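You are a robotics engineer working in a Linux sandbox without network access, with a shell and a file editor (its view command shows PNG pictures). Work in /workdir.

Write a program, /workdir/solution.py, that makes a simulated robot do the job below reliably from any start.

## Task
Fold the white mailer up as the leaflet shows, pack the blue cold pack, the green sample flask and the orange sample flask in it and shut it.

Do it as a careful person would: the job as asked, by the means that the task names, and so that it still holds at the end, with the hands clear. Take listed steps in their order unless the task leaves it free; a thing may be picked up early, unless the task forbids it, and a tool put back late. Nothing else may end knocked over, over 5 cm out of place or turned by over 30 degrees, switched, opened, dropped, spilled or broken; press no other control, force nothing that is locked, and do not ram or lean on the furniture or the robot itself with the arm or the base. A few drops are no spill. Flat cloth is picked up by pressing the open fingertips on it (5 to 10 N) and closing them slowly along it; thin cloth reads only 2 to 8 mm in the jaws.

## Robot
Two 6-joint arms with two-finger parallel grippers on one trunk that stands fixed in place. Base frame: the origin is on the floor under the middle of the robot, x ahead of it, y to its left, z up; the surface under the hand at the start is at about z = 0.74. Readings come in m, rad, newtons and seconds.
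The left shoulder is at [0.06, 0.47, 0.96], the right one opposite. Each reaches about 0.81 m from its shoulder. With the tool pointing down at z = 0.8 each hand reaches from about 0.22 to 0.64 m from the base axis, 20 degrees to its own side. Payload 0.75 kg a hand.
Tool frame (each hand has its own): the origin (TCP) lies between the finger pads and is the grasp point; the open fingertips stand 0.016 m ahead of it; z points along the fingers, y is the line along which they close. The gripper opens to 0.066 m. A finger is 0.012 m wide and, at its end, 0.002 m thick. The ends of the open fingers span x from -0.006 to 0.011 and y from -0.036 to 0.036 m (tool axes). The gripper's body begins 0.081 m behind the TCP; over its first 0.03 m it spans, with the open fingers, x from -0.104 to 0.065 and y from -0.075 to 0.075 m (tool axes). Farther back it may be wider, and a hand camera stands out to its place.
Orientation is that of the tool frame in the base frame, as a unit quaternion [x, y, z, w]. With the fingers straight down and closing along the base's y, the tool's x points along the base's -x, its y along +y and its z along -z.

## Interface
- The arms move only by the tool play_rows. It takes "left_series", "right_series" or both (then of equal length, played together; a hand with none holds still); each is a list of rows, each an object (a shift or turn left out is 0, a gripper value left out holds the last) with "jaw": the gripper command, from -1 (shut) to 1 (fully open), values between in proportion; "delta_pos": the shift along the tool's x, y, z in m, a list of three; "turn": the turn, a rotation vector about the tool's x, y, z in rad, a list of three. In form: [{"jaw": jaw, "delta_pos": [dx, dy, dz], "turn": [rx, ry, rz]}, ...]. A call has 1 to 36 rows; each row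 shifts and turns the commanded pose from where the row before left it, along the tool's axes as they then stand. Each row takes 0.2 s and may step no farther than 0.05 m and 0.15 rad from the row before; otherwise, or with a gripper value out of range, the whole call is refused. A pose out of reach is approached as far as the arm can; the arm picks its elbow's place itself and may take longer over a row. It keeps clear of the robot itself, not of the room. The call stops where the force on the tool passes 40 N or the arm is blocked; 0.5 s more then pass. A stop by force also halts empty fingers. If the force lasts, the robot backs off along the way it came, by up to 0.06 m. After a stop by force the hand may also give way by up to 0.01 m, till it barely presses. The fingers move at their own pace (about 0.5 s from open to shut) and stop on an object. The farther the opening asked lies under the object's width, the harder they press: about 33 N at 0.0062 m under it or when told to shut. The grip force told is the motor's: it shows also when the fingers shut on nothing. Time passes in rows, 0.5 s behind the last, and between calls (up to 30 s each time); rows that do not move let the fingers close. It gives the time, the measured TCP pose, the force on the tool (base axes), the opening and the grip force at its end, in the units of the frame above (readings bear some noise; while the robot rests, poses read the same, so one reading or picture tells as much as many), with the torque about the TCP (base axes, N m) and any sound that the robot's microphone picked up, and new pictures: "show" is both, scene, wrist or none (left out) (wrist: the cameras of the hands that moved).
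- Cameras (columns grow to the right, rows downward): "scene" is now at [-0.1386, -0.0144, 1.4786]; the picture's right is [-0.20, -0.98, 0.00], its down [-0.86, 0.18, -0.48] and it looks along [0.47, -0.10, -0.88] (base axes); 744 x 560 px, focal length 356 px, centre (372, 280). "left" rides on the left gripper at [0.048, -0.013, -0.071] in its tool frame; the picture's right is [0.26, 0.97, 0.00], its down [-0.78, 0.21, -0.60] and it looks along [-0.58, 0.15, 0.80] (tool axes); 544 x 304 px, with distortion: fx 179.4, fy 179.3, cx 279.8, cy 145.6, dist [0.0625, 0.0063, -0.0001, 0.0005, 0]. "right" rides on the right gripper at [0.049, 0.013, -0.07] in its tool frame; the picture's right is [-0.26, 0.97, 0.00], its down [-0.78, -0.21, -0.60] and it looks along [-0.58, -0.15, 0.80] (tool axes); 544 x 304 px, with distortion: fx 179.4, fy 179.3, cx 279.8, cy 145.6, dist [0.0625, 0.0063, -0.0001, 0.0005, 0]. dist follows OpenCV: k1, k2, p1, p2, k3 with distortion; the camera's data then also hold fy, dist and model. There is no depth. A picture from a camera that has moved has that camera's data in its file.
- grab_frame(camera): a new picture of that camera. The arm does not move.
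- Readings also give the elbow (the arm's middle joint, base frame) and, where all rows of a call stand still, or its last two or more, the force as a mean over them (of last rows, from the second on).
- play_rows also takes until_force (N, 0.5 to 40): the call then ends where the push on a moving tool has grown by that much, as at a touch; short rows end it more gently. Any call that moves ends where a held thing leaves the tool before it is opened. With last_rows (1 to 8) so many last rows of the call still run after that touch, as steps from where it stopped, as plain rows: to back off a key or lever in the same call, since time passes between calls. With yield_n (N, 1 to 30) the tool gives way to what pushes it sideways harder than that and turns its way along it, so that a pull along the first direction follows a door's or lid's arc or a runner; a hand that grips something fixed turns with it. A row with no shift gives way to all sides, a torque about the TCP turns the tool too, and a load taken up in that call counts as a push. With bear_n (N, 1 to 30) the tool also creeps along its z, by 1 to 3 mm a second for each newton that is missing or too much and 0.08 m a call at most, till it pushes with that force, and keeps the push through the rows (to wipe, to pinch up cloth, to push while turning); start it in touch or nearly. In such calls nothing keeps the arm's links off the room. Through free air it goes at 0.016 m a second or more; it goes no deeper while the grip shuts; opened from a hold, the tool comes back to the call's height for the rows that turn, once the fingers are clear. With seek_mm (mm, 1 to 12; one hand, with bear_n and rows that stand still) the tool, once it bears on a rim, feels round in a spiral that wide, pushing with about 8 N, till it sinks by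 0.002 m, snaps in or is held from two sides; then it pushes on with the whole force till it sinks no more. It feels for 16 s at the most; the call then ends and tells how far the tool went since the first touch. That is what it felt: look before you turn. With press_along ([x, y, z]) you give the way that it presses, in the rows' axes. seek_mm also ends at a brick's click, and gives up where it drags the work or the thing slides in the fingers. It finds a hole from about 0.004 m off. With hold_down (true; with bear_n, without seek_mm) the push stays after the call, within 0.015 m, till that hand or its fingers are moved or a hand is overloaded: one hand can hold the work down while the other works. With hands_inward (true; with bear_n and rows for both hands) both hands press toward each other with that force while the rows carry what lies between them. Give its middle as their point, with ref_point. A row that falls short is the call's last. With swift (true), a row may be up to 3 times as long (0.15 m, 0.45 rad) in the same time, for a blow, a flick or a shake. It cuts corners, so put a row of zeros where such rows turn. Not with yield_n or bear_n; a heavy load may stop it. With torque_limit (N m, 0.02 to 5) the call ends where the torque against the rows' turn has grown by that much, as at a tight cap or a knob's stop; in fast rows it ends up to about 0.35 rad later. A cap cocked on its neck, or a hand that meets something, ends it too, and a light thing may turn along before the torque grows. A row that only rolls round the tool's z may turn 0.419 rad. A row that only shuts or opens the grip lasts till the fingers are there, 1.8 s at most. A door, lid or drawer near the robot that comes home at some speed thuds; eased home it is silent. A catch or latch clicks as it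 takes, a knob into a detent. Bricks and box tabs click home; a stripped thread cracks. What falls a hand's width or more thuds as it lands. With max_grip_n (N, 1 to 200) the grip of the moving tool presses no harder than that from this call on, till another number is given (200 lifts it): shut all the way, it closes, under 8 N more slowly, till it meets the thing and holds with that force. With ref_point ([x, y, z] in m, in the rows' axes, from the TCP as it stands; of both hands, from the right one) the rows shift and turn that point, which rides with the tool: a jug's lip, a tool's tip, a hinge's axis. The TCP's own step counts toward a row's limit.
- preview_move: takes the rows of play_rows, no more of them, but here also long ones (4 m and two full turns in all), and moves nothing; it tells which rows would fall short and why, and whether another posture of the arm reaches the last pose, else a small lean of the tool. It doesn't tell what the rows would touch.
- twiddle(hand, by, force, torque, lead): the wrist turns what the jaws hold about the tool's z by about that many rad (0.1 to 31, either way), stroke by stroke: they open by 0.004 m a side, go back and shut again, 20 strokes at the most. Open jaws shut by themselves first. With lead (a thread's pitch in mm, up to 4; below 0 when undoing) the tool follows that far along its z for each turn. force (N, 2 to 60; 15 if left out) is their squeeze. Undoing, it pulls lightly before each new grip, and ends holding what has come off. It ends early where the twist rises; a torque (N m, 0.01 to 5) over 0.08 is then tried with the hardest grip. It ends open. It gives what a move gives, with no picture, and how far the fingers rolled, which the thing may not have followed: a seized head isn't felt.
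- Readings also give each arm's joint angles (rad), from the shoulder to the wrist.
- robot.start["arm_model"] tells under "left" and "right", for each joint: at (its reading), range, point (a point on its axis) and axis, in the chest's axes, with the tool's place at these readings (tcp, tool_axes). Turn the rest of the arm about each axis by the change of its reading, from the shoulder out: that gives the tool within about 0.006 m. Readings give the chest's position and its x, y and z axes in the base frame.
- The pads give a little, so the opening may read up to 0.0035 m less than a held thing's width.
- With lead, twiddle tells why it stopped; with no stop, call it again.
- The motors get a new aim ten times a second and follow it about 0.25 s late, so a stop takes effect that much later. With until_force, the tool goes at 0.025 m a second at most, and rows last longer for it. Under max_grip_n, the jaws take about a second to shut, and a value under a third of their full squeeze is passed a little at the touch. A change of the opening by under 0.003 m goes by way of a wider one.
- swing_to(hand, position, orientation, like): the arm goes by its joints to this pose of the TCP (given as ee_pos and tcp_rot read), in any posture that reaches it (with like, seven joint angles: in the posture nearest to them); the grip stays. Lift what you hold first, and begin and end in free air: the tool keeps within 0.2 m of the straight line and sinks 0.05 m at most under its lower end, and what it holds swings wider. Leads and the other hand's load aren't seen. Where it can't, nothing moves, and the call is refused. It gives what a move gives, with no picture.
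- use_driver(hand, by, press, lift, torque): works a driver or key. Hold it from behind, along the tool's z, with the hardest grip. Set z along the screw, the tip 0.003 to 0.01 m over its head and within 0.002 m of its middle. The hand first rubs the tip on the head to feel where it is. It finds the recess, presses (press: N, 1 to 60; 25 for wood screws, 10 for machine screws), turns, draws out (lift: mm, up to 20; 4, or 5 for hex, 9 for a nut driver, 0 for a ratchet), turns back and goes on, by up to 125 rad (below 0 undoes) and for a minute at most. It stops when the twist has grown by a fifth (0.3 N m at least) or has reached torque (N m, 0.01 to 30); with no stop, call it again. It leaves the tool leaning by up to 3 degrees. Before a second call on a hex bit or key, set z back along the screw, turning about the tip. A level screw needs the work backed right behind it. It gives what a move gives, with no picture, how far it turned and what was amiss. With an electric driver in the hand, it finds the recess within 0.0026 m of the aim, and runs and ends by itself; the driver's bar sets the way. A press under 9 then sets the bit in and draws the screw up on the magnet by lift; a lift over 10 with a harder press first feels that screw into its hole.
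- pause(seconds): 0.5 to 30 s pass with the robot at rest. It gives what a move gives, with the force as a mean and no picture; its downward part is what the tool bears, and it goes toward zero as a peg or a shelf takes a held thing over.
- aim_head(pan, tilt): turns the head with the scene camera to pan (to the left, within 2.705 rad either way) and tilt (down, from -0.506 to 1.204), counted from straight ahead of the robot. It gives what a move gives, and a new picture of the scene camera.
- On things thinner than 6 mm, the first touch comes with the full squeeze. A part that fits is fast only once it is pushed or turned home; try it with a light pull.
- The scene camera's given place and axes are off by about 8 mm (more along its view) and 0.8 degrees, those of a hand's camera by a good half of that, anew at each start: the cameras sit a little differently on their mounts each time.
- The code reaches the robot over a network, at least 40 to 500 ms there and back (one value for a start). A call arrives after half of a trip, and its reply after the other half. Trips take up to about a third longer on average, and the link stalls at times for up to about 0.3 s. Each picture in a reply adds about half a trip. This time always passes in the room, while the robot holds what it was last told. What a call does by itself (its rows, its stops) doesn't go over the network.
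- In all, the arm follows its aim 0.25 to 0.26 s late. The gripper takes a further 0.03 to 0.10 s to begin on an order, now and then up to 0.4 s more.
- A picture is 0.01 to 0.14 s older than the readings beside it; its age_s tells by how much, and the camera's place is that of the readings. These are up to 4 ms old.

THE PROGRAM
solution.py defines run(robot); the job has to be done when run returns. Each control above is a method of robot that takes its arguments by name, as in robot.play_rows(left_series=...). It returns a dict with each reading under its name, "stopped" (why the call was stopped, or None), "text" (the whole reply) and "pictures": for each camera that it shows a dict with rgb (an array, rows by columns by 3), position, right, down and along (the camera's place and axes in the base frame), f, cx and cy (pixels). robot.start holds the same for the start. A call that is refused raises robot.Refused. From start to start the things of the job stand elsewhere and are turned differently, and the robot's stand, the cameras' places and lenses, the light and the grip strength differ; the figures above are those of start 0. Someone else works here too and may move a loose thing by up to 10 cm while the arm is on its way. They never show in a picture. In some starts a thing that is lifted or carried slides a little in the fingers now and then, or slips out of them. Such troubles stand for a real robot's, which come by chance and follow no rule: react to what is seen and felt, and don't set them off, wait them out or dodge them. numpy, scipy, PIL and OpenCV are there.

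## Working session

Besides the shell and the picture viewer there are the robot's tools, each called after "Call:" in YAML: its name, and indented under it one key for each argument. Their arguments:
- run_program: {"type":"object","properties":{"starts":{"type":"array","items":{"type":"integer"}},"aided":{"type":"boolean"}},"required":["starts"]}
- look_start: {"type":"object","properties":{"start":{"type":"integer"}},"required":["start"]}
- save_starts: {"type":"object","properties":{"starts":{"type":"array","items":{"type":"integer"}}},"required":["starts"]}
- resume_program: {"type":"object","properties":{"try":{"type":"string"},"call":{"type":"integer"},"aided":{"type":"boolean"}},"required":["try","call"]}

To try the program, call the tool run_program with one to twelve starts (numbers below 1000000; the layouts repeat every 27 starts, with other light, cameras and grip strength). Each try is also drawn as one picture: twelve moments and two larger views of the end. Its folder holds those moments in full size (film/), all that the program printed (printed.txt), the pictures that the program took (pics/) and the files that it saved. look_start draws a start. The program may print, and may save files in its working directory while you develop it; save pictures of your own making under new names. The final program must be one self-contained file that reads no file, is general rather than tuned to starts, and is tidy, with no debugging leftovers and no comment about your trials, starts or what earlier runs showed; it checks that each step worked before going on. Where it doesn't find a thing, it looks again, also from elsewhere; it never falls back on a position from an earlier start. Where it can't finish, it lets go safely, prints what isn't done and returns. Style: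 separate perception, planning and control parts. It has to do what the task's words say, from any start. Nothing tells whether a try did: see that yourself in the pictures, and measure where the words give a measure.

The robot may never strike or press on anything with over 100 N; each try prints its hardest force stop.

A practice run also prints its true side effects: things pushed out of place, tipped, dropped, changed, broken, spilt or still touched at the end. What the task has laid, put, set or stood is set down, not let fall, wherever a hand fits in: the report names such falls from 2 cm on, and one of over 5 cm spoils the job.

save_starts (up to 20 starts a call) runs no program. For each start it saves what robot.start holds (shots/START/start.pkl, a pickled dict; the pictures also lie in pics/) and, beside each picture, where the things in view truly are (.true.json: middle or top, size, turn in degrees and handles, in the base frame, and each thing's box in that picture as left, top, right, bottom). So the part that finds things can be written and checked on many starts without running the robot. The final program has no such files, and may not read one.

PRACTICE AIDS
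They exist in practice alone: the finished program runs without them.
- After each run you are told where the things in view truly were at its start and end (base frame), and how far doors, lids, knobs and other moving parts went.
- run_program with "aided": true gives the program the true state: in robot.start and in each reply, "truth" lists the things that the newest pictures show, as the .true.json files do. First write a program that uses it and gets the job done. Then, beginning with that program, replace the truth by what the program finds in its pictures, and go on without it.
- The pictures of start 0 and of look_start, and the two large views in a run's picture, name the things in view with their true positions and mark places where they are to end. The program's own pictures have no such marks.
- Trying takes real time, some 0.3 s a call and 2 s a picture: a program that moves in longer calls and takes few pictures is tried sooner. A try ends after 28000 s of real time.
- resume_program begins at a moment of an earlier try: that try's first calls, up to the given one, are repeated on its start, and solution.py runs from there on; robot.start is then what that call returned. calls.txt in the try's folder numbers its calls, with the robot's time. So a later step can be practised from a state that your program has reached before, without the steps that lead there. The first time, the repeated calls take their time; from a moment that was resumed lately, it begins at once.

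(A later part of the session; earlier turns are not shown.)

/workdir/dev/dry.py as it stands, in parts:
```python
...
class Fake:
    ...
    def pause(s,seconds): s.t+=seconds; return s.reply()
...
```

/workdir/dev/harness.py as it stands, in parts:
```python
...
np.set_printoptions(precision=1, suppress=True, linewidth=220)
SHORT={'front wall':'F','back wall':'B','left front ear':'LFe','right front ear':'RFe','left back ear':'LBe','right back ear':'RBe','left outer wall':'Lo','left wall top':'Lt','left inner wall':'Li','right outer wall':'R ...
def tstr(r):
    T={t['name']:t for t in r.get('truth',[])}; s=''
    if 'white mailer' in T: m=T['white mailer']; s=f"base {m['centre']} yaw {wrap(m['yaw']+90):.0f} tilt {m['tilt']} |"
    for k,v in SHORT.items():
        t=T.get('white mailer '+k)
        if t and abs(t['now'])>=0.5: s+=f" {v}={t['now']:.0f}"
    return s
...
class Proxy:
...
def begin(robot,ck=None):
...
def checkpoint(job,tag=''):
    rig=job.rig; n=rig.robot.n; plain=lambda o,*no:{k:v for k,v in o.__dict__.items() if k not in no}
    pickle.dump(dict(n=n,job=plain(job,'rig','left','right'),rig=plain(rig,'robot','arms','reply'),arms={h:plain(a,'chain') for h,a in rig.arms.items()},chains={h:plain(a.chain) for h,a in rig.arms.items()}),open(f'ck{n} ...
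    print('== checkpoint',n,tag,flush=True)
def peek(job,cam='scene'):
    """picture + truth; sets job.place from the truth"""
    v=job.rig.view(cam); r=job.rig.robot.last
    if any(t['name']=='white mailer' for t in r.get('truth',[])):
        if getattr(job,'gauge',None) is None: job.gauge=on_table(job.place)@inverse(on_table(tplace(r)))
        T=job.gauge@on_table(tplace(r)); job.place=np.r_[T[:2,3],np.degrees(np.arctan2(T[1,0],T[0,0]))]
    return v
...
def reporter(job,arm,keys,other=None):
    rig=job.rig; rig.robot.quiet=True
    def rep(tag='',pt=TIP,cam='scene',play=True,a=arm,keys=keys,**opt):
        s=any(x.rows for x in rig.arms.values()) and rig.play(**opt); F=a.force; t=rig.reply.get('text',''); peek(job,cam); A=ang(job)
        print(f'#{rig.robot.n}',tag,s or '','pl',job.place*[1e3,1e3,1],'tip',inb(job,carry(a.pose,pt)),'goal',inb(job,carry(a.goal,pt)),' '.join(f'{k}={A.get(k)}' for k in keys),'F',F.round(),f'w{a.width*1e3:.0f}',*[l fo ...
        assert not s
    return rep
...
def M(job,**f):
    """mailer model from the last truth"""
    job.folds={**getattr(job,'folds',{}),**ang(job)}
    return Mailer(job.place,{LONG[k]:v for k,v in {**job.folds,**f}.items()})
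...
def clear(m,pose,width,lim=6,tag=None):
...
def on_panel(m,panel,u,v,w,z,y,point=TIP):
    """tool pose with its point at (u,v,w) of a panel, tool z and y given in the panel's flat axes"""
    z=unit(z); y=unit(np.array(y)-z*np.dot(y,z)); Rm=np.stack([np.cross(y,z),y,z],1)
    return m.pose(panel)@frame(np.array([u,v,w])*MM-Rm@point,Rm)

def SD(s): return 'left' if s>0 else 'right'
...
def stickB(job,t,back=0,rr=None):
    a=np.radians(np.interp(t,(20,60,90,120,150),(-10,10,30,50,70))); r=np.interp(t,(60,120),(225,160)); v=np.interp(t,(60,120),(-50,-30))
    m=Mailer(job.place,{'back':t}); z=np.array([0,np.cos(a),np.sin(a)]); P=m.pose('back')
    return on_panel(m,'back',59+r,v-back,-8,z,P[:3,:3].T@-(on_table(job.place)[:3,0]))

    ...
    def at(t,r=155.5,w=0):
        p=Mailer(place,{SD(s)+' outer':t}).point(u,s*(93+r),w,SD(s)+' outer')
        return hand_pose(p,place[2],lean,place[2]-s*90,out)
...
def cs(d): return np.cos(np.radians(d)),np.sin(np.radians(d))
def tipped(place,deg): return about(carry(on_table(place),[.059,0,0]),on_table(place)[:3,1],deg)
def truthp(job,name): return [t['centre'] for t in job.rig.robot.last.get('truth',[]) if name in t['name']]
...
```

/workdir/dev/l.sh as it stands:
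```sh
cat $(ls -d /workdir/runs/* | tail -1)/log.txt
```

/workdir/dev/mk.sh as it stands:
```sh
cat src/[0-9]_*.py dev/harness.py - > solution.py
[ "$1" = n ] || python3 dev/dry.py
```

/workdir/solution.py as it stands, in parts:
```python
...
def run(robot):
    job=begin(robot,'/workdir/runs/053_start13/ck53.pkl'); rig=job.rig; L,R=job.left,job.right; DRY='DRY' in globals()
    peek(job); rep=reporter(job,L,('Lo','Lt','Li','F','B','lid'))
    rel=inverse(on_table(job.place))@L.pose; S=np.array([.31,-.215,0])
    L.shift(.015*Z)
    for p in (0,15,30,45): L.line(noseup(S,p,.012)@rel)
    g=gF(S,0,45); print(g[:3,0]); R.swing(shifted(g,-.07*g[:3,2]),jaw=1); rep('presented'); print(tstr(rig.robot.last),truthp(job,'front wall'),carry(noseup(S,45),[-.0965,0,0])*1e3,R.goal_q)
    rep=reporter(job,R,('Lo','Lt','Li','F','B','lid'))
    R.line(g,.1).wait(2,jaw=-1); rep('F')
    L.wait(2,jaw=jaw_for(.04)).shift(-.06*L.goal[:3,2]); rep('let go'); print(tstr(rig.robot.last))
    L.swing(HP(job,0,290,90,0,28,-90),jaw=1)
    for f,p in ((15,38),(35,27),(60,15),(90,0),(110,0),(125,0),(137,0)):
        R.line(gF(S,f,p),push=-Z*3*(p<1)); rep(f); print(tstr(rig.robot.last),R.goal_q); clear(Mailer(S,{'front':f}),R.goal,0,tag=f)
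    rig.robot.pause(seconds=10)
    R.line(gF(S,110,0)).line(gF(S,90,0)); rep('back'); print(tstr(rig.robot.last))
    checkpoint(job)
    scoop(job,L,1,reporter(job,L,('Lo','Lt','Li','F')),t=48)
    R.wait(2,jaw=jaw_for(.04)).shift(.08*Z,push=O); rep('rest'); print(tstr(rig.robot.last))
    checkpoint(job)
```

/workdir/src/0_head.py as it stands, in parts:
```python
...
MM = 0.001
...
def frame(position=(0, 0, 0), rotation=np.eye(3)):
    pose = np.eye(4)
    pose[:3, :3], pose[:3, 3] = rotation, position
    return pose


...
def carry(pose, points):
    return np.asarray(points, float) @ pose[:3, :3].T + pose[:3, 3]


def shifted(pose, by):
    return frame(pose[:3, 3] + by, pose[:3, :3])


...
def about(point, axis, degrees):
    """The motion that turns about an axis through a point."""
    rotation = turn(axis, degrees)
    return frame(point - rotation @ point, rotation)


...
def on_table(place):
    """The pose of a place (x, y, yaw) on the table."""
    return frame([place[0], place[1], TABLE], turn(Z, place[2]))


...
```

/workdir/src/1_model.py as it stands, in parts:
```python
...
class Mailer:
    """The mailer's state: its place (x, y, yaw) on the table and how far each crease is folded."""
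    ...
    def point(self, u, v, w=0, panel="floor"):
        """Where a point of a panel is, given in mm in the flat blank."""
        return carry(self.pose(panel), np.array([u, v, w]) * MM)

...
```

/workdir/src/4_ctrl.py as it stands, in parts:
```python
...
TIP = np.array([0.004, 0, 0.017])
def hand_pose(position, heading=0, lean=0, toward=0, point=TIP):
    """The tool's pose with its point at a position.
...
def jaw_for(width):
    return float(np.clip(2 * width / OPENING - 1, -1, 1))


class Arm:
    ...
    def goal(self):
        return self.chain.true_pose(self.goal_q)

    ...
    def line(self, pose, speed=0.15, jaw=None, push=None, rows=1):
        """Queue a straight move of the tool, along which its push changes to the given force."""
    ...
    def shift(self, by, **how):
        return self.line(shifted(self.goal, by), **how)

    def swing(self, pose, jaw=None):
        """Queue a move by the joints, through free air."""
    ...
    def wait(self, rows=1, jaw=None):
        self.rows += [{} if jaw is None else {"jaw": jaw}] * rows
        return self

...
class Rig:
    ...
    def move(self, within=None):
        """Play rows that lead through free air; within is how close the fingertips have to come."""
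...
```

```bash
cd /workdir; sh dev/l.sh | cut -c1-250
```

```text
#54 t0 grab scene base [0.294, -0.242, 0.741] yaw -2 tilt 0 | Lo=6 Lt=14 Li=19 
[ 0. -1.  0.]
#56 presented  pl [ 355.9 -197.     4.4] tip [ 39.  188.5 264.7] goal [ 38.8 186.  265.1] Lo=20.3 Lt=2.2 Li=8.2 F=-0.9 B=4.7 lid=3.8 F [-12.   8.  -1.] w2
base [0.35, -0.199, 0.91] yaw 2 tilt 39 | F=-1 B=5 LFe=-1 RFe=1 Lo=20 Lt=2 Li=8 Ro=0 lid=4 [[0.273, -0.216, 0.965]] [ 284.5 -215.  1032. ] [ 1.5 -0.4  2.1 -0.8  1.5 -0.1]
#58 F  pl [ 356.1 -197.     4.4] tip [-77.6 -48.2 293.5] goal [-77.7 -47.1 296.3] Lo=20.3 Lt=2.2 Li=8.2 F=-1.0 B=4.7 lid=None F [-0. -0.  2.] w0
#60 let go  pl [ 348.5 -168.1   -1.2] tip [-64.1 -84.6 293.2] goal [-64.4 -83.3 296.3] Lo=12.0 Lt=-1.0 Li=5.4 F=-0.8 B=None lid=None F [-0. -0.  2.] w0
base [0.343, -0.17, 0.75] yaw -1 tilt 3 | F=-1 LFe=1 RFe=1 Lo=12 Lt=-1 Li=5 Ro=2 Rt=1 Ri=1 Lw=2
#62 15  pl [ 348.5 -168.1   -1.2] tip [-82.9 -85.  263.7] goal [-82.7 -83.7 265.9] Lo=12.0 Lt=-1.0 Li=5.4 F=-0.8 B=None lid=None F [-2.  1.  3.] w0
base [0.343, -0.17, 0.75] yaw -1 tilt 3 | F=-1 LFe=1 RFe=1 Lo=12 Lt=-1 Li=5 Ro=2 Lw=2 [ 1.2 -0.4  2.2 -0.7  1.2 -0.2]
   clear 15 
#64 35  pl [ 348.5 -168.1   -1.2] tip [-102.4  -85.9  208.3] goal [-103.8  -84.2  208.9] Lo=12.0 Lt=-1.0 Li=5.4 F=-0.8 B=None lid=None F [-1.  2.  3.] w0
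base [0.343, -0.17, 0.75] yaw -1 tilt 3 | F=-1 LFe=1 RFe=1 Lo=12 Lt=-1 Li=5 Ro=2 Rt=1 [ 1.2 -0.3  2.3 -0.5  1.1 -0.2]
   clear 35 
#66 60  pl [ 348.5 -168.1   -1.2] tip [-107.5  -86.1  138.9] goal [-110.   -84.3  139.2] Lo=12.0 Lt=-1.0 Li=5.4 F=-0.8 B=None lid=None F [-1.  2.  3.] w0
base [0.343, -0.17, 0.75] yaw -1 tilt 3 | F=-1 LFe=1 RFe=1 Lo=12 Lt=-1 Li=5 Ro=2 Rt=1 [ 1.1 -0.2  2.4 -0.3  0.9 -0.4]
   clear 60 
#68 90  pl [ 348.5 -168.1   -1.2] tip [-94.3 -87.7  41.6] goal [-95.7 -84.   43.5] Lo=12.0 Lt=-1.0 Li=5.4 F=-0.8 B=None lid=None F [-4. -3.  2.] w0
base [0.343, -0.17, 0.75] yaw -1 tilt 3 | F=-1 LFe=1 RFe=1 RBe=1 Lo=12 Lt=-1 Li=5 Ro=2 Rt=1 Ri=1 [ 0.9  0.2  2.3 -0.   0.7 -0.8]
   clear 90 f+/front -1; f-/front -1
#70 110  pl [ 348.5 -168.    -1.2] tip [-77.8 -86.7  37.6] goal [-81.4 -83.7  41. ] Lo=12.0 Lt=-1.0 Li=5.4 F=-0.8 B=1.0 lid=None F [-6. -3.  2.] w0
base [0.343, -0.17, 0.75] yaw -1 tilt 3 | F=-1 B=1 RFe=1 RBe=1 Lo=12 Lt=-1 Li=5 Ro=2 Rt=1 Ri=1 [ 0.7  0.4  2.1  0.3  1.  -1.1]
   clear 110 f+/front -1; f-/front -1
#72 125  pl [ 348.5 -168.    -1.2] tip [-67.2 -87.5  31.1] goal [-71.7 -83.5  35.9] Lo=12.0 Lt=-1.0 Li=5.4 F=-0.8 B=1.0 lid=None F [-6. -4.  3.] w0
base [0.343, -0.17, 0.75] yaw -1 tilt 3 | F=-1 B=1 RFe=1 RBe=1 Lo=12 Lt=-1 Li=5 Ro=2 Rt=1 Ri=1 [ 0.6  0.6  1.9  0.3  1.3 -1.2]
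   clear 125 f+/front -1; f-/front -1
#74 137  pl [ 348.5 -168.    -1.2] tip [-61.1 -87.6  24.7] goal [-65.  -83.4  30.1] Lo=12.0 Lt=-1.0 Li=5.4 F=-0.8 B=1.0 lid=None F [-7. -2.  3.] w0
base [0.343, -0.17, 0.75] yaw -1 tilt 3 | F=-1 B=1 RFe=1 RBe=1 Lo=12 Lt=-1 Li=5 Ro=2 Rt=1 Ri=1 [ 0.5  0.7  1.7  0.4  1.5 -1.3]
   clear 137 f+/front -1; f-/front -1
#77 back  pl [ 348.5 -168.1   -1.2] tip [-93.  -85.9  41. ] goal [-95.7 -84.   43.5] Lo=12.0 Lt=-1.0 Li=5.4 F=-0.8 B=None lid=None F [ 5.  5. -4.] w0
base [0.343, -0.17, 0.75] yaw -1 tilt 3 | F=-1 LFe=1 RFe=1 RBe=1 Lo=12 Lt=-1 Li=5 Ro=2 Rt=1 Ri=1
== checkpoint 77 
```

```bash
cd /workdir
cat >> dev/harness.py <<'E'
def handle(S,t,s=1,r=48,u=0): return hand_pose(Mailer(S,{SD(s)+' top':t/2,SD(s)+' inner':t/2}).point(u,s*(175+r),1.5,SD(s)+' inner'),S[2],90-t,S[2]-s*90)
def nosedown(S,deg): return about(carry(on_table(S),[-.134,0,0]),on_table(S)[:3,1],-deg)
def gF(S,f,p,v=-40,a=0,r=42,y=Z):
    c,n=cs(a); return tipped(S,p)@on_panel(Mailer(S,{'front':f}),'front',-59-r,v,1.5,(c,n,0),y)
E
cat > tmp/r.py <<'E'
def run(robot):
    job=begin(robot,'/workdir/runs/053_start13/ck53.pkl'); rig=job.rig; L,R=job.left,job.right; DRY='DRY' in globals()
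    peek(job); K=('Lo','Lt','Li','F','B','lid'); rep=reporter(job,L,K); S=np.array([.305,-.215,0]); pl=job.place.copy()
    def st(): print('     ',tstr(rig.robot.last))
    L.line(handle(pl,65),push=-2*Z).line(handle(S,65),.06,push=O); rep('moved'); st()
    L.line(nosedown(S,16)@handle(S,65),.08); job.place=S; R.swing(shifted(stickB(job,15,70),.03*Z),jaw=-1); rep('presented'); st()
    job.place=S; rep=reporter(job,R,K); R.line(stickB(job,15,60)).line(stickB(job,15)); rig.move()
    L.line(handle(S,65),.08).shift(O,push=-6*Z); rep('laid',a=L); st(); t0=15
    for t in (35,55,72,90,110,130,147):
        job.place=S
        for tt in np.linspace(t0,t,5)[1:]: R.line(stickB(job,tt))
        t0=t; rep(t); clear(M(job,B=t-4,Lt=32,Li=32),L.goal,0,tag=t)
    rig.robot.pause(seconds=15); job.place=S
    for t in np.linspace(147,75,10): R.line(stickB(job,t))
    R.line(stickB(job,72,90)); rep('rest'); st()
    checkpoint(job)
    y=-Z; g=gF(S,30,25,y=y); low=TIP+Y*.033*np.sign(g[:3,1]@-Z); at=lambda u,w: frame(carry(on_table(S),np.array([u,-40,w])*MM)-g[:3,:3]@low,g[:3,:3])
    R.shift(.03*Z).swing(at(-150,130),jaw=1); L.shift(O,push=O).line(tipped(S,25)@handle(S,65),.08); rep('nose up'); st(); print(truthp(job,'front wall'),carry(tipped(S,25),Mailer(S).point(-96.5,0,1.5))*1e3)
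    R.line(at(-130,64)).line(at(-100,62),.08).line(g,.08); rep('in'); clear(M(job),at(-130,64),.066,tag='in')
    R.wait(1,jaw=0).wait(1,jaw=-1); rep('shut'); st()
    for f,p in ((45,18),(65,10),(90,0)):
        R.line(gF(S,f,p,y=y),rows=4,speed=1); L.line(tipped(S,p)@handle(S,65),rows=4,speed=1); rep(f); st()
    L.wait(2,jaw=jaw_for(.04)).shift(-.06*L.goal[:3,2]); R.line(gF(S,110,0,y=y),push=-3*Z); rep('over'); st(); clear(M(job,F=110,B=80),R.goal,0,tag='over')
    rig.robot.pause(seconds=10); R.line(gF(S,90,0,y=y)); rep('back'); st()
    checkpoint(job)
E
sh dev/mk.sh < tmp/r.py; grep -v '^#\|^ *$' tmp/dry/log.txt
```

```text
dry ok, sim s 66
   clear 35 f+/left inner -1; f-/left inner -1
   clear 55 f+/left inner -1; f-/left inner -1
   clear 72 f+/left inner -1; f-/left inner -1
   clear 90 f+/left inner -1; f-/left inner -1
   clear 110 f+/left inner -1; f-/left inner -1
   clear 130 f+/left inner -1; f-/left inner -1
   clear 147 f+/left inner -1; f-/left inner -1
== checkpoint 78 
[] [ 223.7 -215.   807.1]
   clear in f+/PLATE -13
   clear over f+/front -1; f-/front -1
== checkpoint 95 
```

```bash
cd /workdir; ls; ls runs | tail -5; wc -l src/*.py dev/*.py; cat tmp/r.py
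```

```text
dev
pics
runs
shots
solution.py
src
start0
tmp
051_start13
052_start13
053_start13
054_start13
055_start13
   86 src/0_head.py
  100 src/1_model.py
  205 src/2_percept.py
   76 src/3_kin.py
  174 src/4_ctrl.py
   16 src/5_plan.py
   36 src/6_job.py
   27 dev/dry.py
   55 dev/exp_lib.py
   52 dev/fingfit.py
   47 dev/flatfit.py
  228 dev/harness.py
   23 dev/kin.py
   17 dev/lib0.py
   19 dev/mont.py
   14 dev/off.py
 1175 total
def run(robot):
    job=begin(robot,'/workdir/runs/053_start13/ck53.pkl'); rig=job.rig; L,R=job.left,job.right; DRY='DRY' in globals()
    peek(job); K=('Lo','Lt','Li','F','B','lid'); rep=reporter(job,L,K); S=np.array([.305,-.215,0]); pl=job.place.copy()
    def st(): print('     ',tstr(rig.robot.last))
    L.line(handle(pl,65),push=-2*Z).line(handle(S,65),.06,push=O); rep('moved'); st()
    L.line(nosedown(S,16)@handle(S,65),.08); job.place=S; R.swing(shifted(stickB(job,15,70),.03*Z),jaw=-1); rep('presented'); st()
    job.place=S; rep=reporter(job,R,K); R.line(stickB(job,15,60)).line(stickB(job,15)); rig.move()
    L.line(handle(S,65),.08).shift(O,push=-6*Z); rep('laid',a=L); st(); t0=15
    for t in (35,55,72,90,110,130,147):
        job.place=S
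        for tt in np.linspace(t0,t,5)[1:]: R.line(stickB(job,tt))
        t0=t; rep(t); clear(M(job,B=t-4,Lt=32,Li=32),L.goal,0,tag=t)
    rig.robot.pause(seconds=15); job.place=S
    for t in np.linspace(147,75,10): R.line(stickB(job,t))
    R.line(stickB(job,72,90)); rep('rest'); st()
    checkpoint(job)
    y=-Z; g=gF(S,30,25,y=y); low=TIP+Y*.033*np.sign(g[:3,1]@-Z); at=lambda u,w: frame(carry(on_table(S),np.array([u,-40,w])*MM)-g[:3,:3]@low,g[:3,:3])
    R.shift(.03*Z).swing(at(-150,130),jaw=1); L.shift(O,push=O).line(tipped(S,25)@handle(S,65),.08); rep('nose up'); st(); print(truthp(job,'front wall'),carry(tipped(S,25),Mailer(S).point(-96.5,0,1.5))*1e3)
    R.line(at(-130,64)).line(at(-100,62),.08).line(g,.08); rep('in'); clear(M(job),at(-130,64),.066,tag='in')
    R.wait(1,jaw=0).wait(1,jaw=-1); rep('shut'); st()
    for f,p in ((45,18),(65,10),(90,0)):
        R.line(gF(S,f,p,y=y),rows=4,speed=1); L.line(tipped(S,p)@handle(S,65),rows=4,speed=1); rep(f); st()
    L.wait(2,jaw=jaw_for(.04)).shift(-.06*L.goal[:3,2]); R.line(gF(S,110,0,y=y),push=-3*Z); rep('over'); st(); clear(M(job,F=110,B=80),R.goal,0,tag='over')
    rig.robot.pause(seconds=10); R.line(gF(S,90,0,y=y)); rep('back'); st()
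    checkpoint(job)
```

```bash
cd /workdir; cat src/0_head.py src/1_model.py src/3_kin.py
```

```text
"""Fold the white mailer, pack the cold pack and both flasks into it, and shut it.

Parts: geometry, the mailer's model, perception, kinematics, control, planning, and the job.
Lengths are metres and angles of creases and turns are degrees. Poses are 4 x 4 matrices.
The mailer's own frame lies on the table under the middle of its floor: u points to the
lid, v to the left and w up.
"""
import cv2
import numpy as np
from scipy import ndimage, optimize
from scipy.spatial.transform import Rotation

TABLE = 0.74
HANDS = ("left", "right")
MM = 0.001


class Trouble(Exception):
    """A step of the job that could not be done."""


# ----------------------------------------------------------------------------------------
# Geometry
# ----------------------------------------------------------------------------------------

X, Y, Z = np.eye(3)


def unit(v):
    v = np.asarray(v, float)
    return v / np.linalg.norm(v, axis=-1, keepdims=True)


def from_rotvec(v):
    return cv2.Rodrigues(np.asarray(v, float))[0]


def to_rotvec(matrix):
    return Rotation.from_matrix(matrix).as_rotvec()


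def turn(axis, degrees):
    return from_rotvec(np.asarray(axis, float) * np.radians(degrees))


def frame(position=(0, 0, 0), rotation=np.eye(3)):
    pose = np.eye(4)
    pose[:3, :3], pose[:3, 3] = rotation, position
    return pose


def inverse(pose):
    return frame(-pose[:3, :3].T @ pose[:3, 3], pose[:3, :3].T)


def carry(pose, points):
    return np.asarray(points, float) @ pose[:3, :3].T + pose[:3, 3]


def shifted(pose, by):
    return frame(pose[:3, 3] + by, pose[:3, :3])


def nudged(pose, step):
    """The pose shifted by step[:3] and turned about its own origin by step[3:]."""
    return frame(pose[:3, 3] + step[:3], from_rotvec(step[3:]) @ pose[:3, :3])


def about(point, axis, degrees):
    """The motion that turns about an axis through a point."""
    rotation = turn(axis, degrees)
    return frame(point - rotation @ point, rotation)


def gap(start, end):
    """The step that nudges start to end."""
    return np.r_[end[:3, 3] - start[:3, 3], to_rotvec(end[:3, :3] @ start[:3, :3].T)]


def on_table(place):
    """The pose of a place (x, y, yaw) on the table."""
    return frame([place[0], place[1], TABLE], turn(Z, place[2]))


def wrap(degrees, period=360):
    return (degrees + period / 2) % period - period / 2


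# ----------------------------------------------------------------------------------------
# The mailer's model
# ----------------------------------------------------------------------------------------

CARD = 3 * MM

# The left half of the flat blank's outline as (u, v) in mm; None marks a slit between panels.
HALF_OUTLINE = [
    (316.5, 0), (316.5, 58), (314, 68), (308, 74), (299, 76.5), (249, 77.5), (249, 82), (241, 82),
    (220, 146.5), (185, 146.5), (172, 141), (160, 132), (150, 121), (143, 110), (138, 97), (136, 82), None,
    (131, 90), (131, 121), (117, 144.5), (66, 144.5), None,
    (60, 150), (60, 168), (56.5, 170), (56, 175), (53, 248.5),
    (-53, 248.5), (-56, 175), (-56.5, 170), (-60, 168), (-60, 150), None,
    (-66, 144.5), (-117, 144.5), (-131, 121), (-131, 90), (-134, 90), (-134, 15)]


def flat_polygon():
    half = np.array([corner for corner in HALF_OUTLINE if corner]) * MM
    return np.vstack([half, half[::-1] * [1, -1]])


def flat_edges(spacing=4):
    """Points along the flat blank's upper rim, with the rim's outward normals."""
    points, normals = [], []
    for start, end in zip(HALF_OUTLINE, HALF_OUTLINE[1:]):
        if start is None or end is None or np.hypot(*np.subtract(end, start)) < 6:
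            continue
        along = np.subtract(end, start)
        count = int(max(1, np.hypot(*along) // spacing))
        for share in (np.arange(count) + 0.5) / count:
            u, v = start + share * along
            for side in (1, -1):
                points.append([u * MM, side * v * MM, CARD - 0.2 * MM])
                normals.append(unit([along[1], -side * along[0], 0]))
    return np.array(points), np.array(normals)


def mirrored(corners):
    return corners + [(u, -v) for u, v in corners[::-1]]


def lay_out_panels():
    """Each panel's parent, its outline in the flat blank, and the way it extends from its crease.

    An outline begins and ends on the panel's crease. Parents come before their children.
    """
    panels = {"floor": (None, mirrored([(-59, 93), (59, 93)]), None),
              "front": ("floor", mirrored([(-59, 90), (-134, 90)]), -X),
              "back": ("floor", mirrored([(59, 90), (134, 90)]), X),
              "lid": ("back", mirrored([(134, 82), (249, 82)]), X),
              "flap": ("lid", mirrored([(249, 77.5), (299, 76.5), (308, 74), (314, 68), (316.5, 58)]), X)}
    ear = [(62, 90), (62, 141), (66, 144.5), (117, 144.5), (131, 121), (131, 90)]
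    wing = [(136, 82), (138, 97), (143, 110), (150, 121), (160, 132), (172, 141), (185, 146.5), (220, 146.5), (241, 82)]
    for side, sign in SIDES.items():
        for name, parent, outline in (
                ("front ear", "front", [(-u, v) for u, v in ear]), ("back ear", "back", ear), ("wing", "lid", wing),
                ("outer", "floor", [(-60, 93), (-60, 168), (60, 168), (60, 93)]),
                ("top", side + " outer", [(-56.5, 168), (-56, 175), (56, 175), (56.5, 168)]),
                ("inner", side + " top", [(-56, 175), (-53, 248.5), (53, 248.5), (56, 175)])):
            panels[f"{side} {name}"] = (parent, [(u, sign * v) for u, v in outline], sign * Y)
    return {name: (parent, np.array(outline) * MM, way) for name, (parent, outline, way) in panels.items()}


SIDES = {"left": 1, "right": -1}
PANELS = lay_out_panels()


class Mailer:
    """The mailer's state: its place (x, y, yaw) on the table and how far each crease is folded."""

    def __init__(self, place, folds=()):
        self.place = np.array(place, float)
        self.folds = {**dict.fromkeys(list(PANELS)[1:], 0.0), **dict(folds)}

    def with_folds(self, folds):
        return Mailer(self.place, {**self.folds, **folds})

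    def pose(self, panel="floor"):
        """The pose that carries a panel's points from the flat blank to where they are."""
        parent, outline, way = PANELS[panel]
        if parent is None:
            return on_table(self.place)
        return self.pose(parent) @ about([*outline[0], CARD / 2], np.cross(way, Z), self.folds[panel])

    def point(self, u, v, w=0, panel="floor"):
        """Where a point of a panel is, given in mm in the flat blank."""
        return carry(self.pose(panel), np.array([u, v, w]) * MM)

    def distance(self, panel, points):
        """About how far points are from a panel; negative inside it."""
        local = carry(inverse(self.pose(panel)), points)
        outline = PANELS[panel][1]
        along = unit(np.roll(outline, -1, 0) - outline)
        normals = along[:, ::-1] * [1, -1]
        normals *= np.sign(((outline - outline.mean(0)) * normals).sum(1))[:, None]
        beside = (local[:, :2] @ normals.T - (outline * normals).sum(1)).max(1)
        above = abs(local[:, 2] - CARD / 2) - CARD / 2
        return np.hypot(np.maximum(beside, 0), np.maximum(above, 0)) + np.minimum(np.maximum(beside, above), 0)


# ----------------------------------------------------------------------------------------
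# Kinematics
# ----------------------------------------------------------------------------------------

class Chain:
    """One arm's joints, and how far its hand truly lies from where the motors read it."""

    JOINTS = [0, 1, 3, 4, 5, 6]
    # Spread of the errors: joint zeros, shoulder shift, tool shift and tool turn.
    ERROR_SPREAD = np.r_[0.03, 0.01, 0.01, 0.05, 0.035, 0.04, [0.003] * 3, [0.0012] * 3, 0.004, 0.004, 0.01]

    def __init__(self, start, hand):
        model, chest = start["arm_model"][hand], np.array(start["chest position"])
        self.zero = np.array(model["at"])[self.JOINTS]
        self.limits = np.array(model["range"])[self.JOINTS]
        self.points = np.array(model["point"])[self.JOINTS] + chest
        self.axes = unit(np.array(model["axis"])[self.JOINTS])
        axes = Rotation.from_matrix(np.array(model["tool_axes"]).T).as_matrix()
        self.tool = frame(model["tcp"] + chest, axes)
        self.shoulder = self.points[1]
        self.error = np.zeros(len(self.ERROR_SPREAD))

    def links(self, q):
        """The read pose of the tool at joint angles q, its Jacobian and the joints' places."""
        rotation, shift = np.eye(3), np.zeros(3)
        axes, points = np.empty((6, 3)), np.empty((6, 3))
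        for i in range(6):
            axes[i], points[i] = rotation @ self.axes[i], rotation @ self.points[i] + shift
            rotation = rotation @ from_rotvec(self.axes[i] * (q[i] - self.zero[i]))
            shift = points[i] - rotation @ self.points[i]
        pose = frame(shift, rotation) @ self.tool
        return pose, np.vstack([np.cross(axes, pose[:3, 3] - points).T, axes.T]), points

    def read_pose(self, q):
        return self.links(q)[0]

    def true_pose(self, q, error=None):
        error = self.error if error is None else error
        return shifted(self.read_pose(q + error[:6]), error[6:9]) @ frame(error[9:12], from_rotvec(error[12:]))

    def _solve(self, pose, q, offset):
        weights = np.array([1, 1, 1, 0.2, 0.2, 0.2])
        for _ in range(40):
            now, jacobian, _ = self.links(q + offset)
            miss = gap(now, pose) * weights
            if np.linalg.norm(miss) < 5e-5:
                break
            jacobian = jacobian * weights[:, None]
            step = jacobian.T @ np.linalg.solve(jacobian @ jacobian.T + 2e-5 * np.eye(6), miss)
            q = np.clip(q + step * min(1, 0.4 / abs(step).max()), self.limits[:, 0], self.limits[:, 1])
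        return q, np.linalg.norm(miss)

    def read_joints(self, pose, near):
        """The joint angles at which the motors read this pose."""
        return self._solve(pose, near, 0)[0]

    def joints(self, pose, near):
        """The joint angles that truly put the tool at this pose, and by how much they miss it."""
        error = self.error
        flange = shifted(pose @ inverse(frame(error[9:12], from_rotvec(error[12:]))), -error[6:9])
        return self._solve(flange, near, error[:6])

    def posture(self, pose):
        """The joint angles for a pose with the elbow up and the wrist bent down, or None."""
        reach = pose[:3, 3] - 0.2 * pose[:3, 2] - self.shoulder
        heading = np.arctan2(reach[1], reach[0])
        guess = np.array([heading * self.axes[0][2], 0.4, 1.3, 0, 1.4, 0])
        rest = self.read_pose(guess)[:3, :3]
        roll = rest.T @ pose[:3, :3]
        sense = self.axes[5] @ self.tool[:3, 2]
        guess[5] = np.clip(sense * np.arctan2(roll[1, 0] - roll[0, 1], roll[0, 0] + roll[1, 1]), -2.9, 2.9)
        q, miss = self.joints(pose, guess)
        roomy = min((q - self.limits[:, 0]).min(), (self.limits[:, 1] - q).min()) > 0.08
        return q if miss < 0.001 and roomy and q[2] > 0.25 and q[4] > 0.15 else None
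```

```bash
cd /workdir; cat src/4_ctrl.py src/5_plan.py src/6_job.py
```

```text
# ----------------------------------------------------------------------------------------
# Control
# ----------------------------------------------------------------------------------------

ROW_TIME = 0.2
ROW_SHIFT, ROW_TURN, ROWS_PER_CALL = 0.042, 0.135, 36
DOWN = np.diag([-1.0, 1.0, -1.0])
TIP = np.array([0.004, 0, 0.017])


def hand_pose(position, heading=0, lean=0, toward=0, point=TIP):
    """The tool's pose with its point at a position.

    The hand's camera looks along the bearing heading and the jaws close across it; the
    fingers lean from straight down toward the bearing toward.
    """
    rotation = turn(turn(Z, toward) @ -Y, lean) @ turn(Z, heading) @ DOWN
    return frame(position - rotation @ point, rotation)


def jaw_for(width):
    return float(np.clip(2 * width / OPENING - 1, -1, 1))


class Arm:
    """One arm: where it is, where it is meant to go, and the rows queued for it.

    The joints are soft and have friction. So the motors are aimed ahead of the goal: by the
    friction's dead band in the direction of travel, and by the give that yields a wanted push.
    """

    STIFFNESS = np.array([43, 265, 227, 10.4, 37, 10.4])
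    DEAD_BAND = np.array([5, 10, 6, 2, 2, 4]) * 1e-3

    def __init__(self, hand, start):
        self.hand, self.chain = hand, Chain(start, hand)
        self.take(start)
        self.rows, self.pushing_point = [], TIP
        self.resync()

    def take(self, reply):
        rotation = Rotation.from_quat(reply[self.hand + "_tcp_rot"]).as_matrix()
        self.read = frame(reply[self.hand + "_ee_pos"], rotation)
        self.q = self.chain.read_joints(self.read, np.array(reply[self.hand + "_joint angles"])[Chain.JOINTS])
        self.force = np.array(reply[self.hand + "_ft_force"])
        self.width = reply[self.hand + "_grip_width"]

    def resync(self):
        """Take the place where the arm has got to as its goal and as the motors' aim."""
        self.aim_q = self.goal_q = self.q
        self.lead, self.push = np.zeros(6), np.zeros(3)

    @property
    def pose(self):
        return self.chain.true_pose(self.q)

    @property
    def tip(self):
        return carry(self.pose, TIP)

    @property
    def goal(self):
        return self.chain.true_pose(self.goal_q)

    def _step(self, q, jaw=None):
        """Queue one step of the goal; it takes more than one row only where one is too short."""
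        self.lead = np.clip(self.lead + 3 * (q - self.goal_q), -self.DEAD_BAND, self.DEAD_BAND)
        self.goal_q = q
        pose, jacobian, _ = self.chain.links(q)
        wrench = np.r_[self.push, np.cross(pose[:3, :3] @ self.pushing_point, self.push)]
        start, end = self.aim_q, q + self.lead + jacobian.T @ wrench / self.STIFFNESS
        step = gap(self.chain.read_pose(start), self.chain.read_pose(end))
        count = int(max(np.linalg.norm(step[:3]) / 0.048, np.linalg.norm(step[3:]) / 0.146)) + 1
        for share in np.arange(1, count + 1) / count:
            before, self.aim_q = self.aim_q, start + share * (end - start)
            step = inverse(self.chain.read_pose(before)) @ self.chain.read_pose(self.aim_q)
            row = {"delta_pos": step[:3, 3].tolist(), "turn": to_rotvec(step[:3, :3]).tolist()}
            self.rows.append(row if jaw is None else {**row, "jaw": jaw})

    def line(self, pose, speed=0.15, jaw=None, push=None, rows=1):
        """Queue a straight move of the tool, along which its push changes to the given force."""
        start, first_push = self.goal, self.push
        step = gap(start, pose)
        count = int(np.ceil(max(np.linalg.norm(step[:3]) / (speed * ROW_TIME), np.linalg.norm(step[3:]) / ROW_TURN, rows)))
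        for share in np.arange(1, count + 1) / count:
            q, miss = self.chain.joints(nudged(start, share * step), self.goal_q)
            if miss > 0.003:
                raise Trouble(f"the {self.hand} hand cannot reach {pose[:3, 3].round(3)}")
            if push is not None:
                self.push = first_push + share * (push - first_push)
            self._step(q, jaw)
        return self

    def shift(self, by, **how):
        return self.line(shifted(self.goal, by), **how)

    def swing(self, pose, jaw=None):
        """Queue a move by the joints, through free air."""
        end = self.chain.posture(pose)
        if end is None:
            raise Trouble(f"the {self.hand} hand cannot reach {pose[:3, 3].round(3)}")
        path = np.linspace(self.goal_q, end, 25)
        poses = [self.chain.read_pose(q) for q in path]
        steps = np.array([gap(a, b) for a, b in zip(poses, poses[1:])])
        rows = np.maximum(np.linalg.norm(steps[:, :3], axis=1) / ROW_SHIFT, np.linalg.norm(steps[:, 3:], axis=1) / ROW_TURN)
        rows = np.r_[0, np.cumsum(rows + 1e-6)]
        for at in np.linspace(0, rows[-1], int(rows[-1]) + 2)[1:]:
            self._step(np.array([np.interp(at, rows, joint) for joint in path.T]), jaw)
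        return self

    def wait(self, rows=1, jaw=None):
        self.rows += [{} if jaw is None else {"jaw": jaw}] * rows
        return self

    def learn(self, share):
        """Put a share of what the last free move fell short by down to the motors' aim."""
        self.aim_q = self.aim_q - share * (self.goal_q - self.q)
        self.lead = np.clip(self.lead + 3 * (self.goal_q - self.q), -self.DEAD_BAND, self.DEAD_BAND)

    def miss(self):
        return np.linalg.norm(self.tip - carry(self.goal, TIP))


class Rig:
    """Both arms and the cameras."""

    def __init__(self, robot):
        self.robot, self.reply = robot, robot.start
        self.arms = {hand: Arm(hand, robot.start) for hand in HANDS}
        pictures = robot.start["pictures"]
        self.mounts = {hand: find_mount(pictures[hand], inverse(arm.read) @ told_pose(pictures[hand]))
                       for hand, arm in self.arms.items()}
        self.scene_pose = told_pose(pictures["scene"])

    def take(self, reply):
        self.reply = reply
        for arm in self.arms.values():
            arm.take(reply)

    def play(self, **options):
        """Play the queued rows of both arms. Returns why they were stopped, or None."""
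        moving = [arm for arm in self.arms.values() if arm.rows]
        count = max(len(arm.rows) for arm in moving)
        series = {arm.hand + "_series": arm.rows + [{}] * (count - len(arm.rows)) for arm in moving}
        for arm in moving:
            arm.rows = []
        for first in range(0, count, ROWS_PER_CALL):
            part = {name: rows[first:first + ROWS_PER_CALL] for name, rows in series.items()}
            self.take(self.robot.play_rows(**part, **options))
            if self.reply["stopped"]:
                for arm in moving:
                    arm.resync()
                break
        return self.reply["stopped"]

    def move(self, within=None):
        """Play rows that lead through free air; within is how close the fingertips have to come."""
        moving = [arm for arm in self.arms.values() if arm.rows]
        for _ in range(4):
            if self.play():
                raise Trouble(f"a hand was stopped on its way: {self.reply['stopped']}")
            off = [arm for arm in moving if within and arm.miss() > within]
            for arm in moving:
                arm.learn(0.9 if arm in off else 0.3)
            if not off:
                return
            moving = [arm.shift(np.zeros(3)) for arm in off]
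        self.play()

    def view(self, camera):
        pose = self.scene_pose if camera == "scene" else self.arms[camera].pose @ self.mounts[camera]
        return View(self.robot.grab_frame(camera=camera)["pictures"][camera], pose)


# ----------------------------------------------------------------------------------------
# Planning
# ----------------------------------------------------------------------------------------

REST = {"left": hand_pose([0.32, 0.20, 0.96], -30), "right": hand_pose([0.36, -0.45, 0.95], 10)}

# Poses from which the hands' cameras see the flat blank in widely different postures.
SURVEY_POSES = {
    "left": [hand_pose([0.33, -0.13, 0.86], 0, 40, -30), hand_pose([0.33, -0.02, 0.84], -20, 30, -100),
             hand_pose([0.38, 0.00, 0.87], -90), hand_pose([0.41, 0.03, 0.87], 180, 35, -20),
             hand_pose([0.50, -0.04, 0.85], 180, 30, -80)],
    "right": [hand_pose([0.42, -0.28, 0.85], -130, 35, 60), hand_pose([0.41, -0.38, 0.86], 20, 20, 80),
              hand_pose([0.32, -0.12, 0.86], 50, 10, -100), hand_pose([0.40, -0.36, 0.84], 110, 15, -60),
              hand_pose([0.50, -0.20, 0.86], 170, 5, 30)]}


# ----------------------------------------------------------------------------------------
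# The job
# ----------------------------------------------------------------------------------------

class Job:
    def __init__(self, robot):
        self.rig = Rig(robot)
        self.left, self.right = (self.rig.arms[hand] for hand in HANDS)
        self.place = None

    def rest(self, *arms):
        for arm in arms:
            arm.swing(REST[arm.hand])
        self.rig.move()

    def survey(self):
        """Find the flat blank, and true up the arms and the scene camera against it."""
        rig = self.rig
        self.rest(self.left, self.right)
        view = rig.view("scene")
        place, match = spot_blank(view)
        survey = Survey({hand: arm.chain for hand, arm in rig.arms.items()}, rig.mounts, view.pose, place)
        survey.add("scene", None, *sight_on_blank(view, place, (6, 4, 3, 2, 2))[:2])
        for arm in (self.left, self.right):
            for pose in SURVEY_POSES[arm.hand]:
                arm.swing(pose).wait()
                rig.move()
                pose, knowledge, count = sight_on_blank(rig.view(arm.hand), survey.place, (25, 25, 16, 16, 10, 6, 4, 3, 3))
                print(arm.hand, count, gap(arm.pose @ rig.mounts[arm.hand], pose) * [1e3, 1e3, 1e3, 57, 57, 57])
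                if count > 70:
                    survey.add(arm.hand, arm.q, pose, knowledge)
            self.rest(arm)
        self.place, rig.scene_pose = survey.place, survey.scene_pose
        print(survey.place*[1e3,1e3,1], survey.misses(survey.state)[39:].reshape(-1,6), [a.chain.error*1e3 for a in rig.arms.values()])
```

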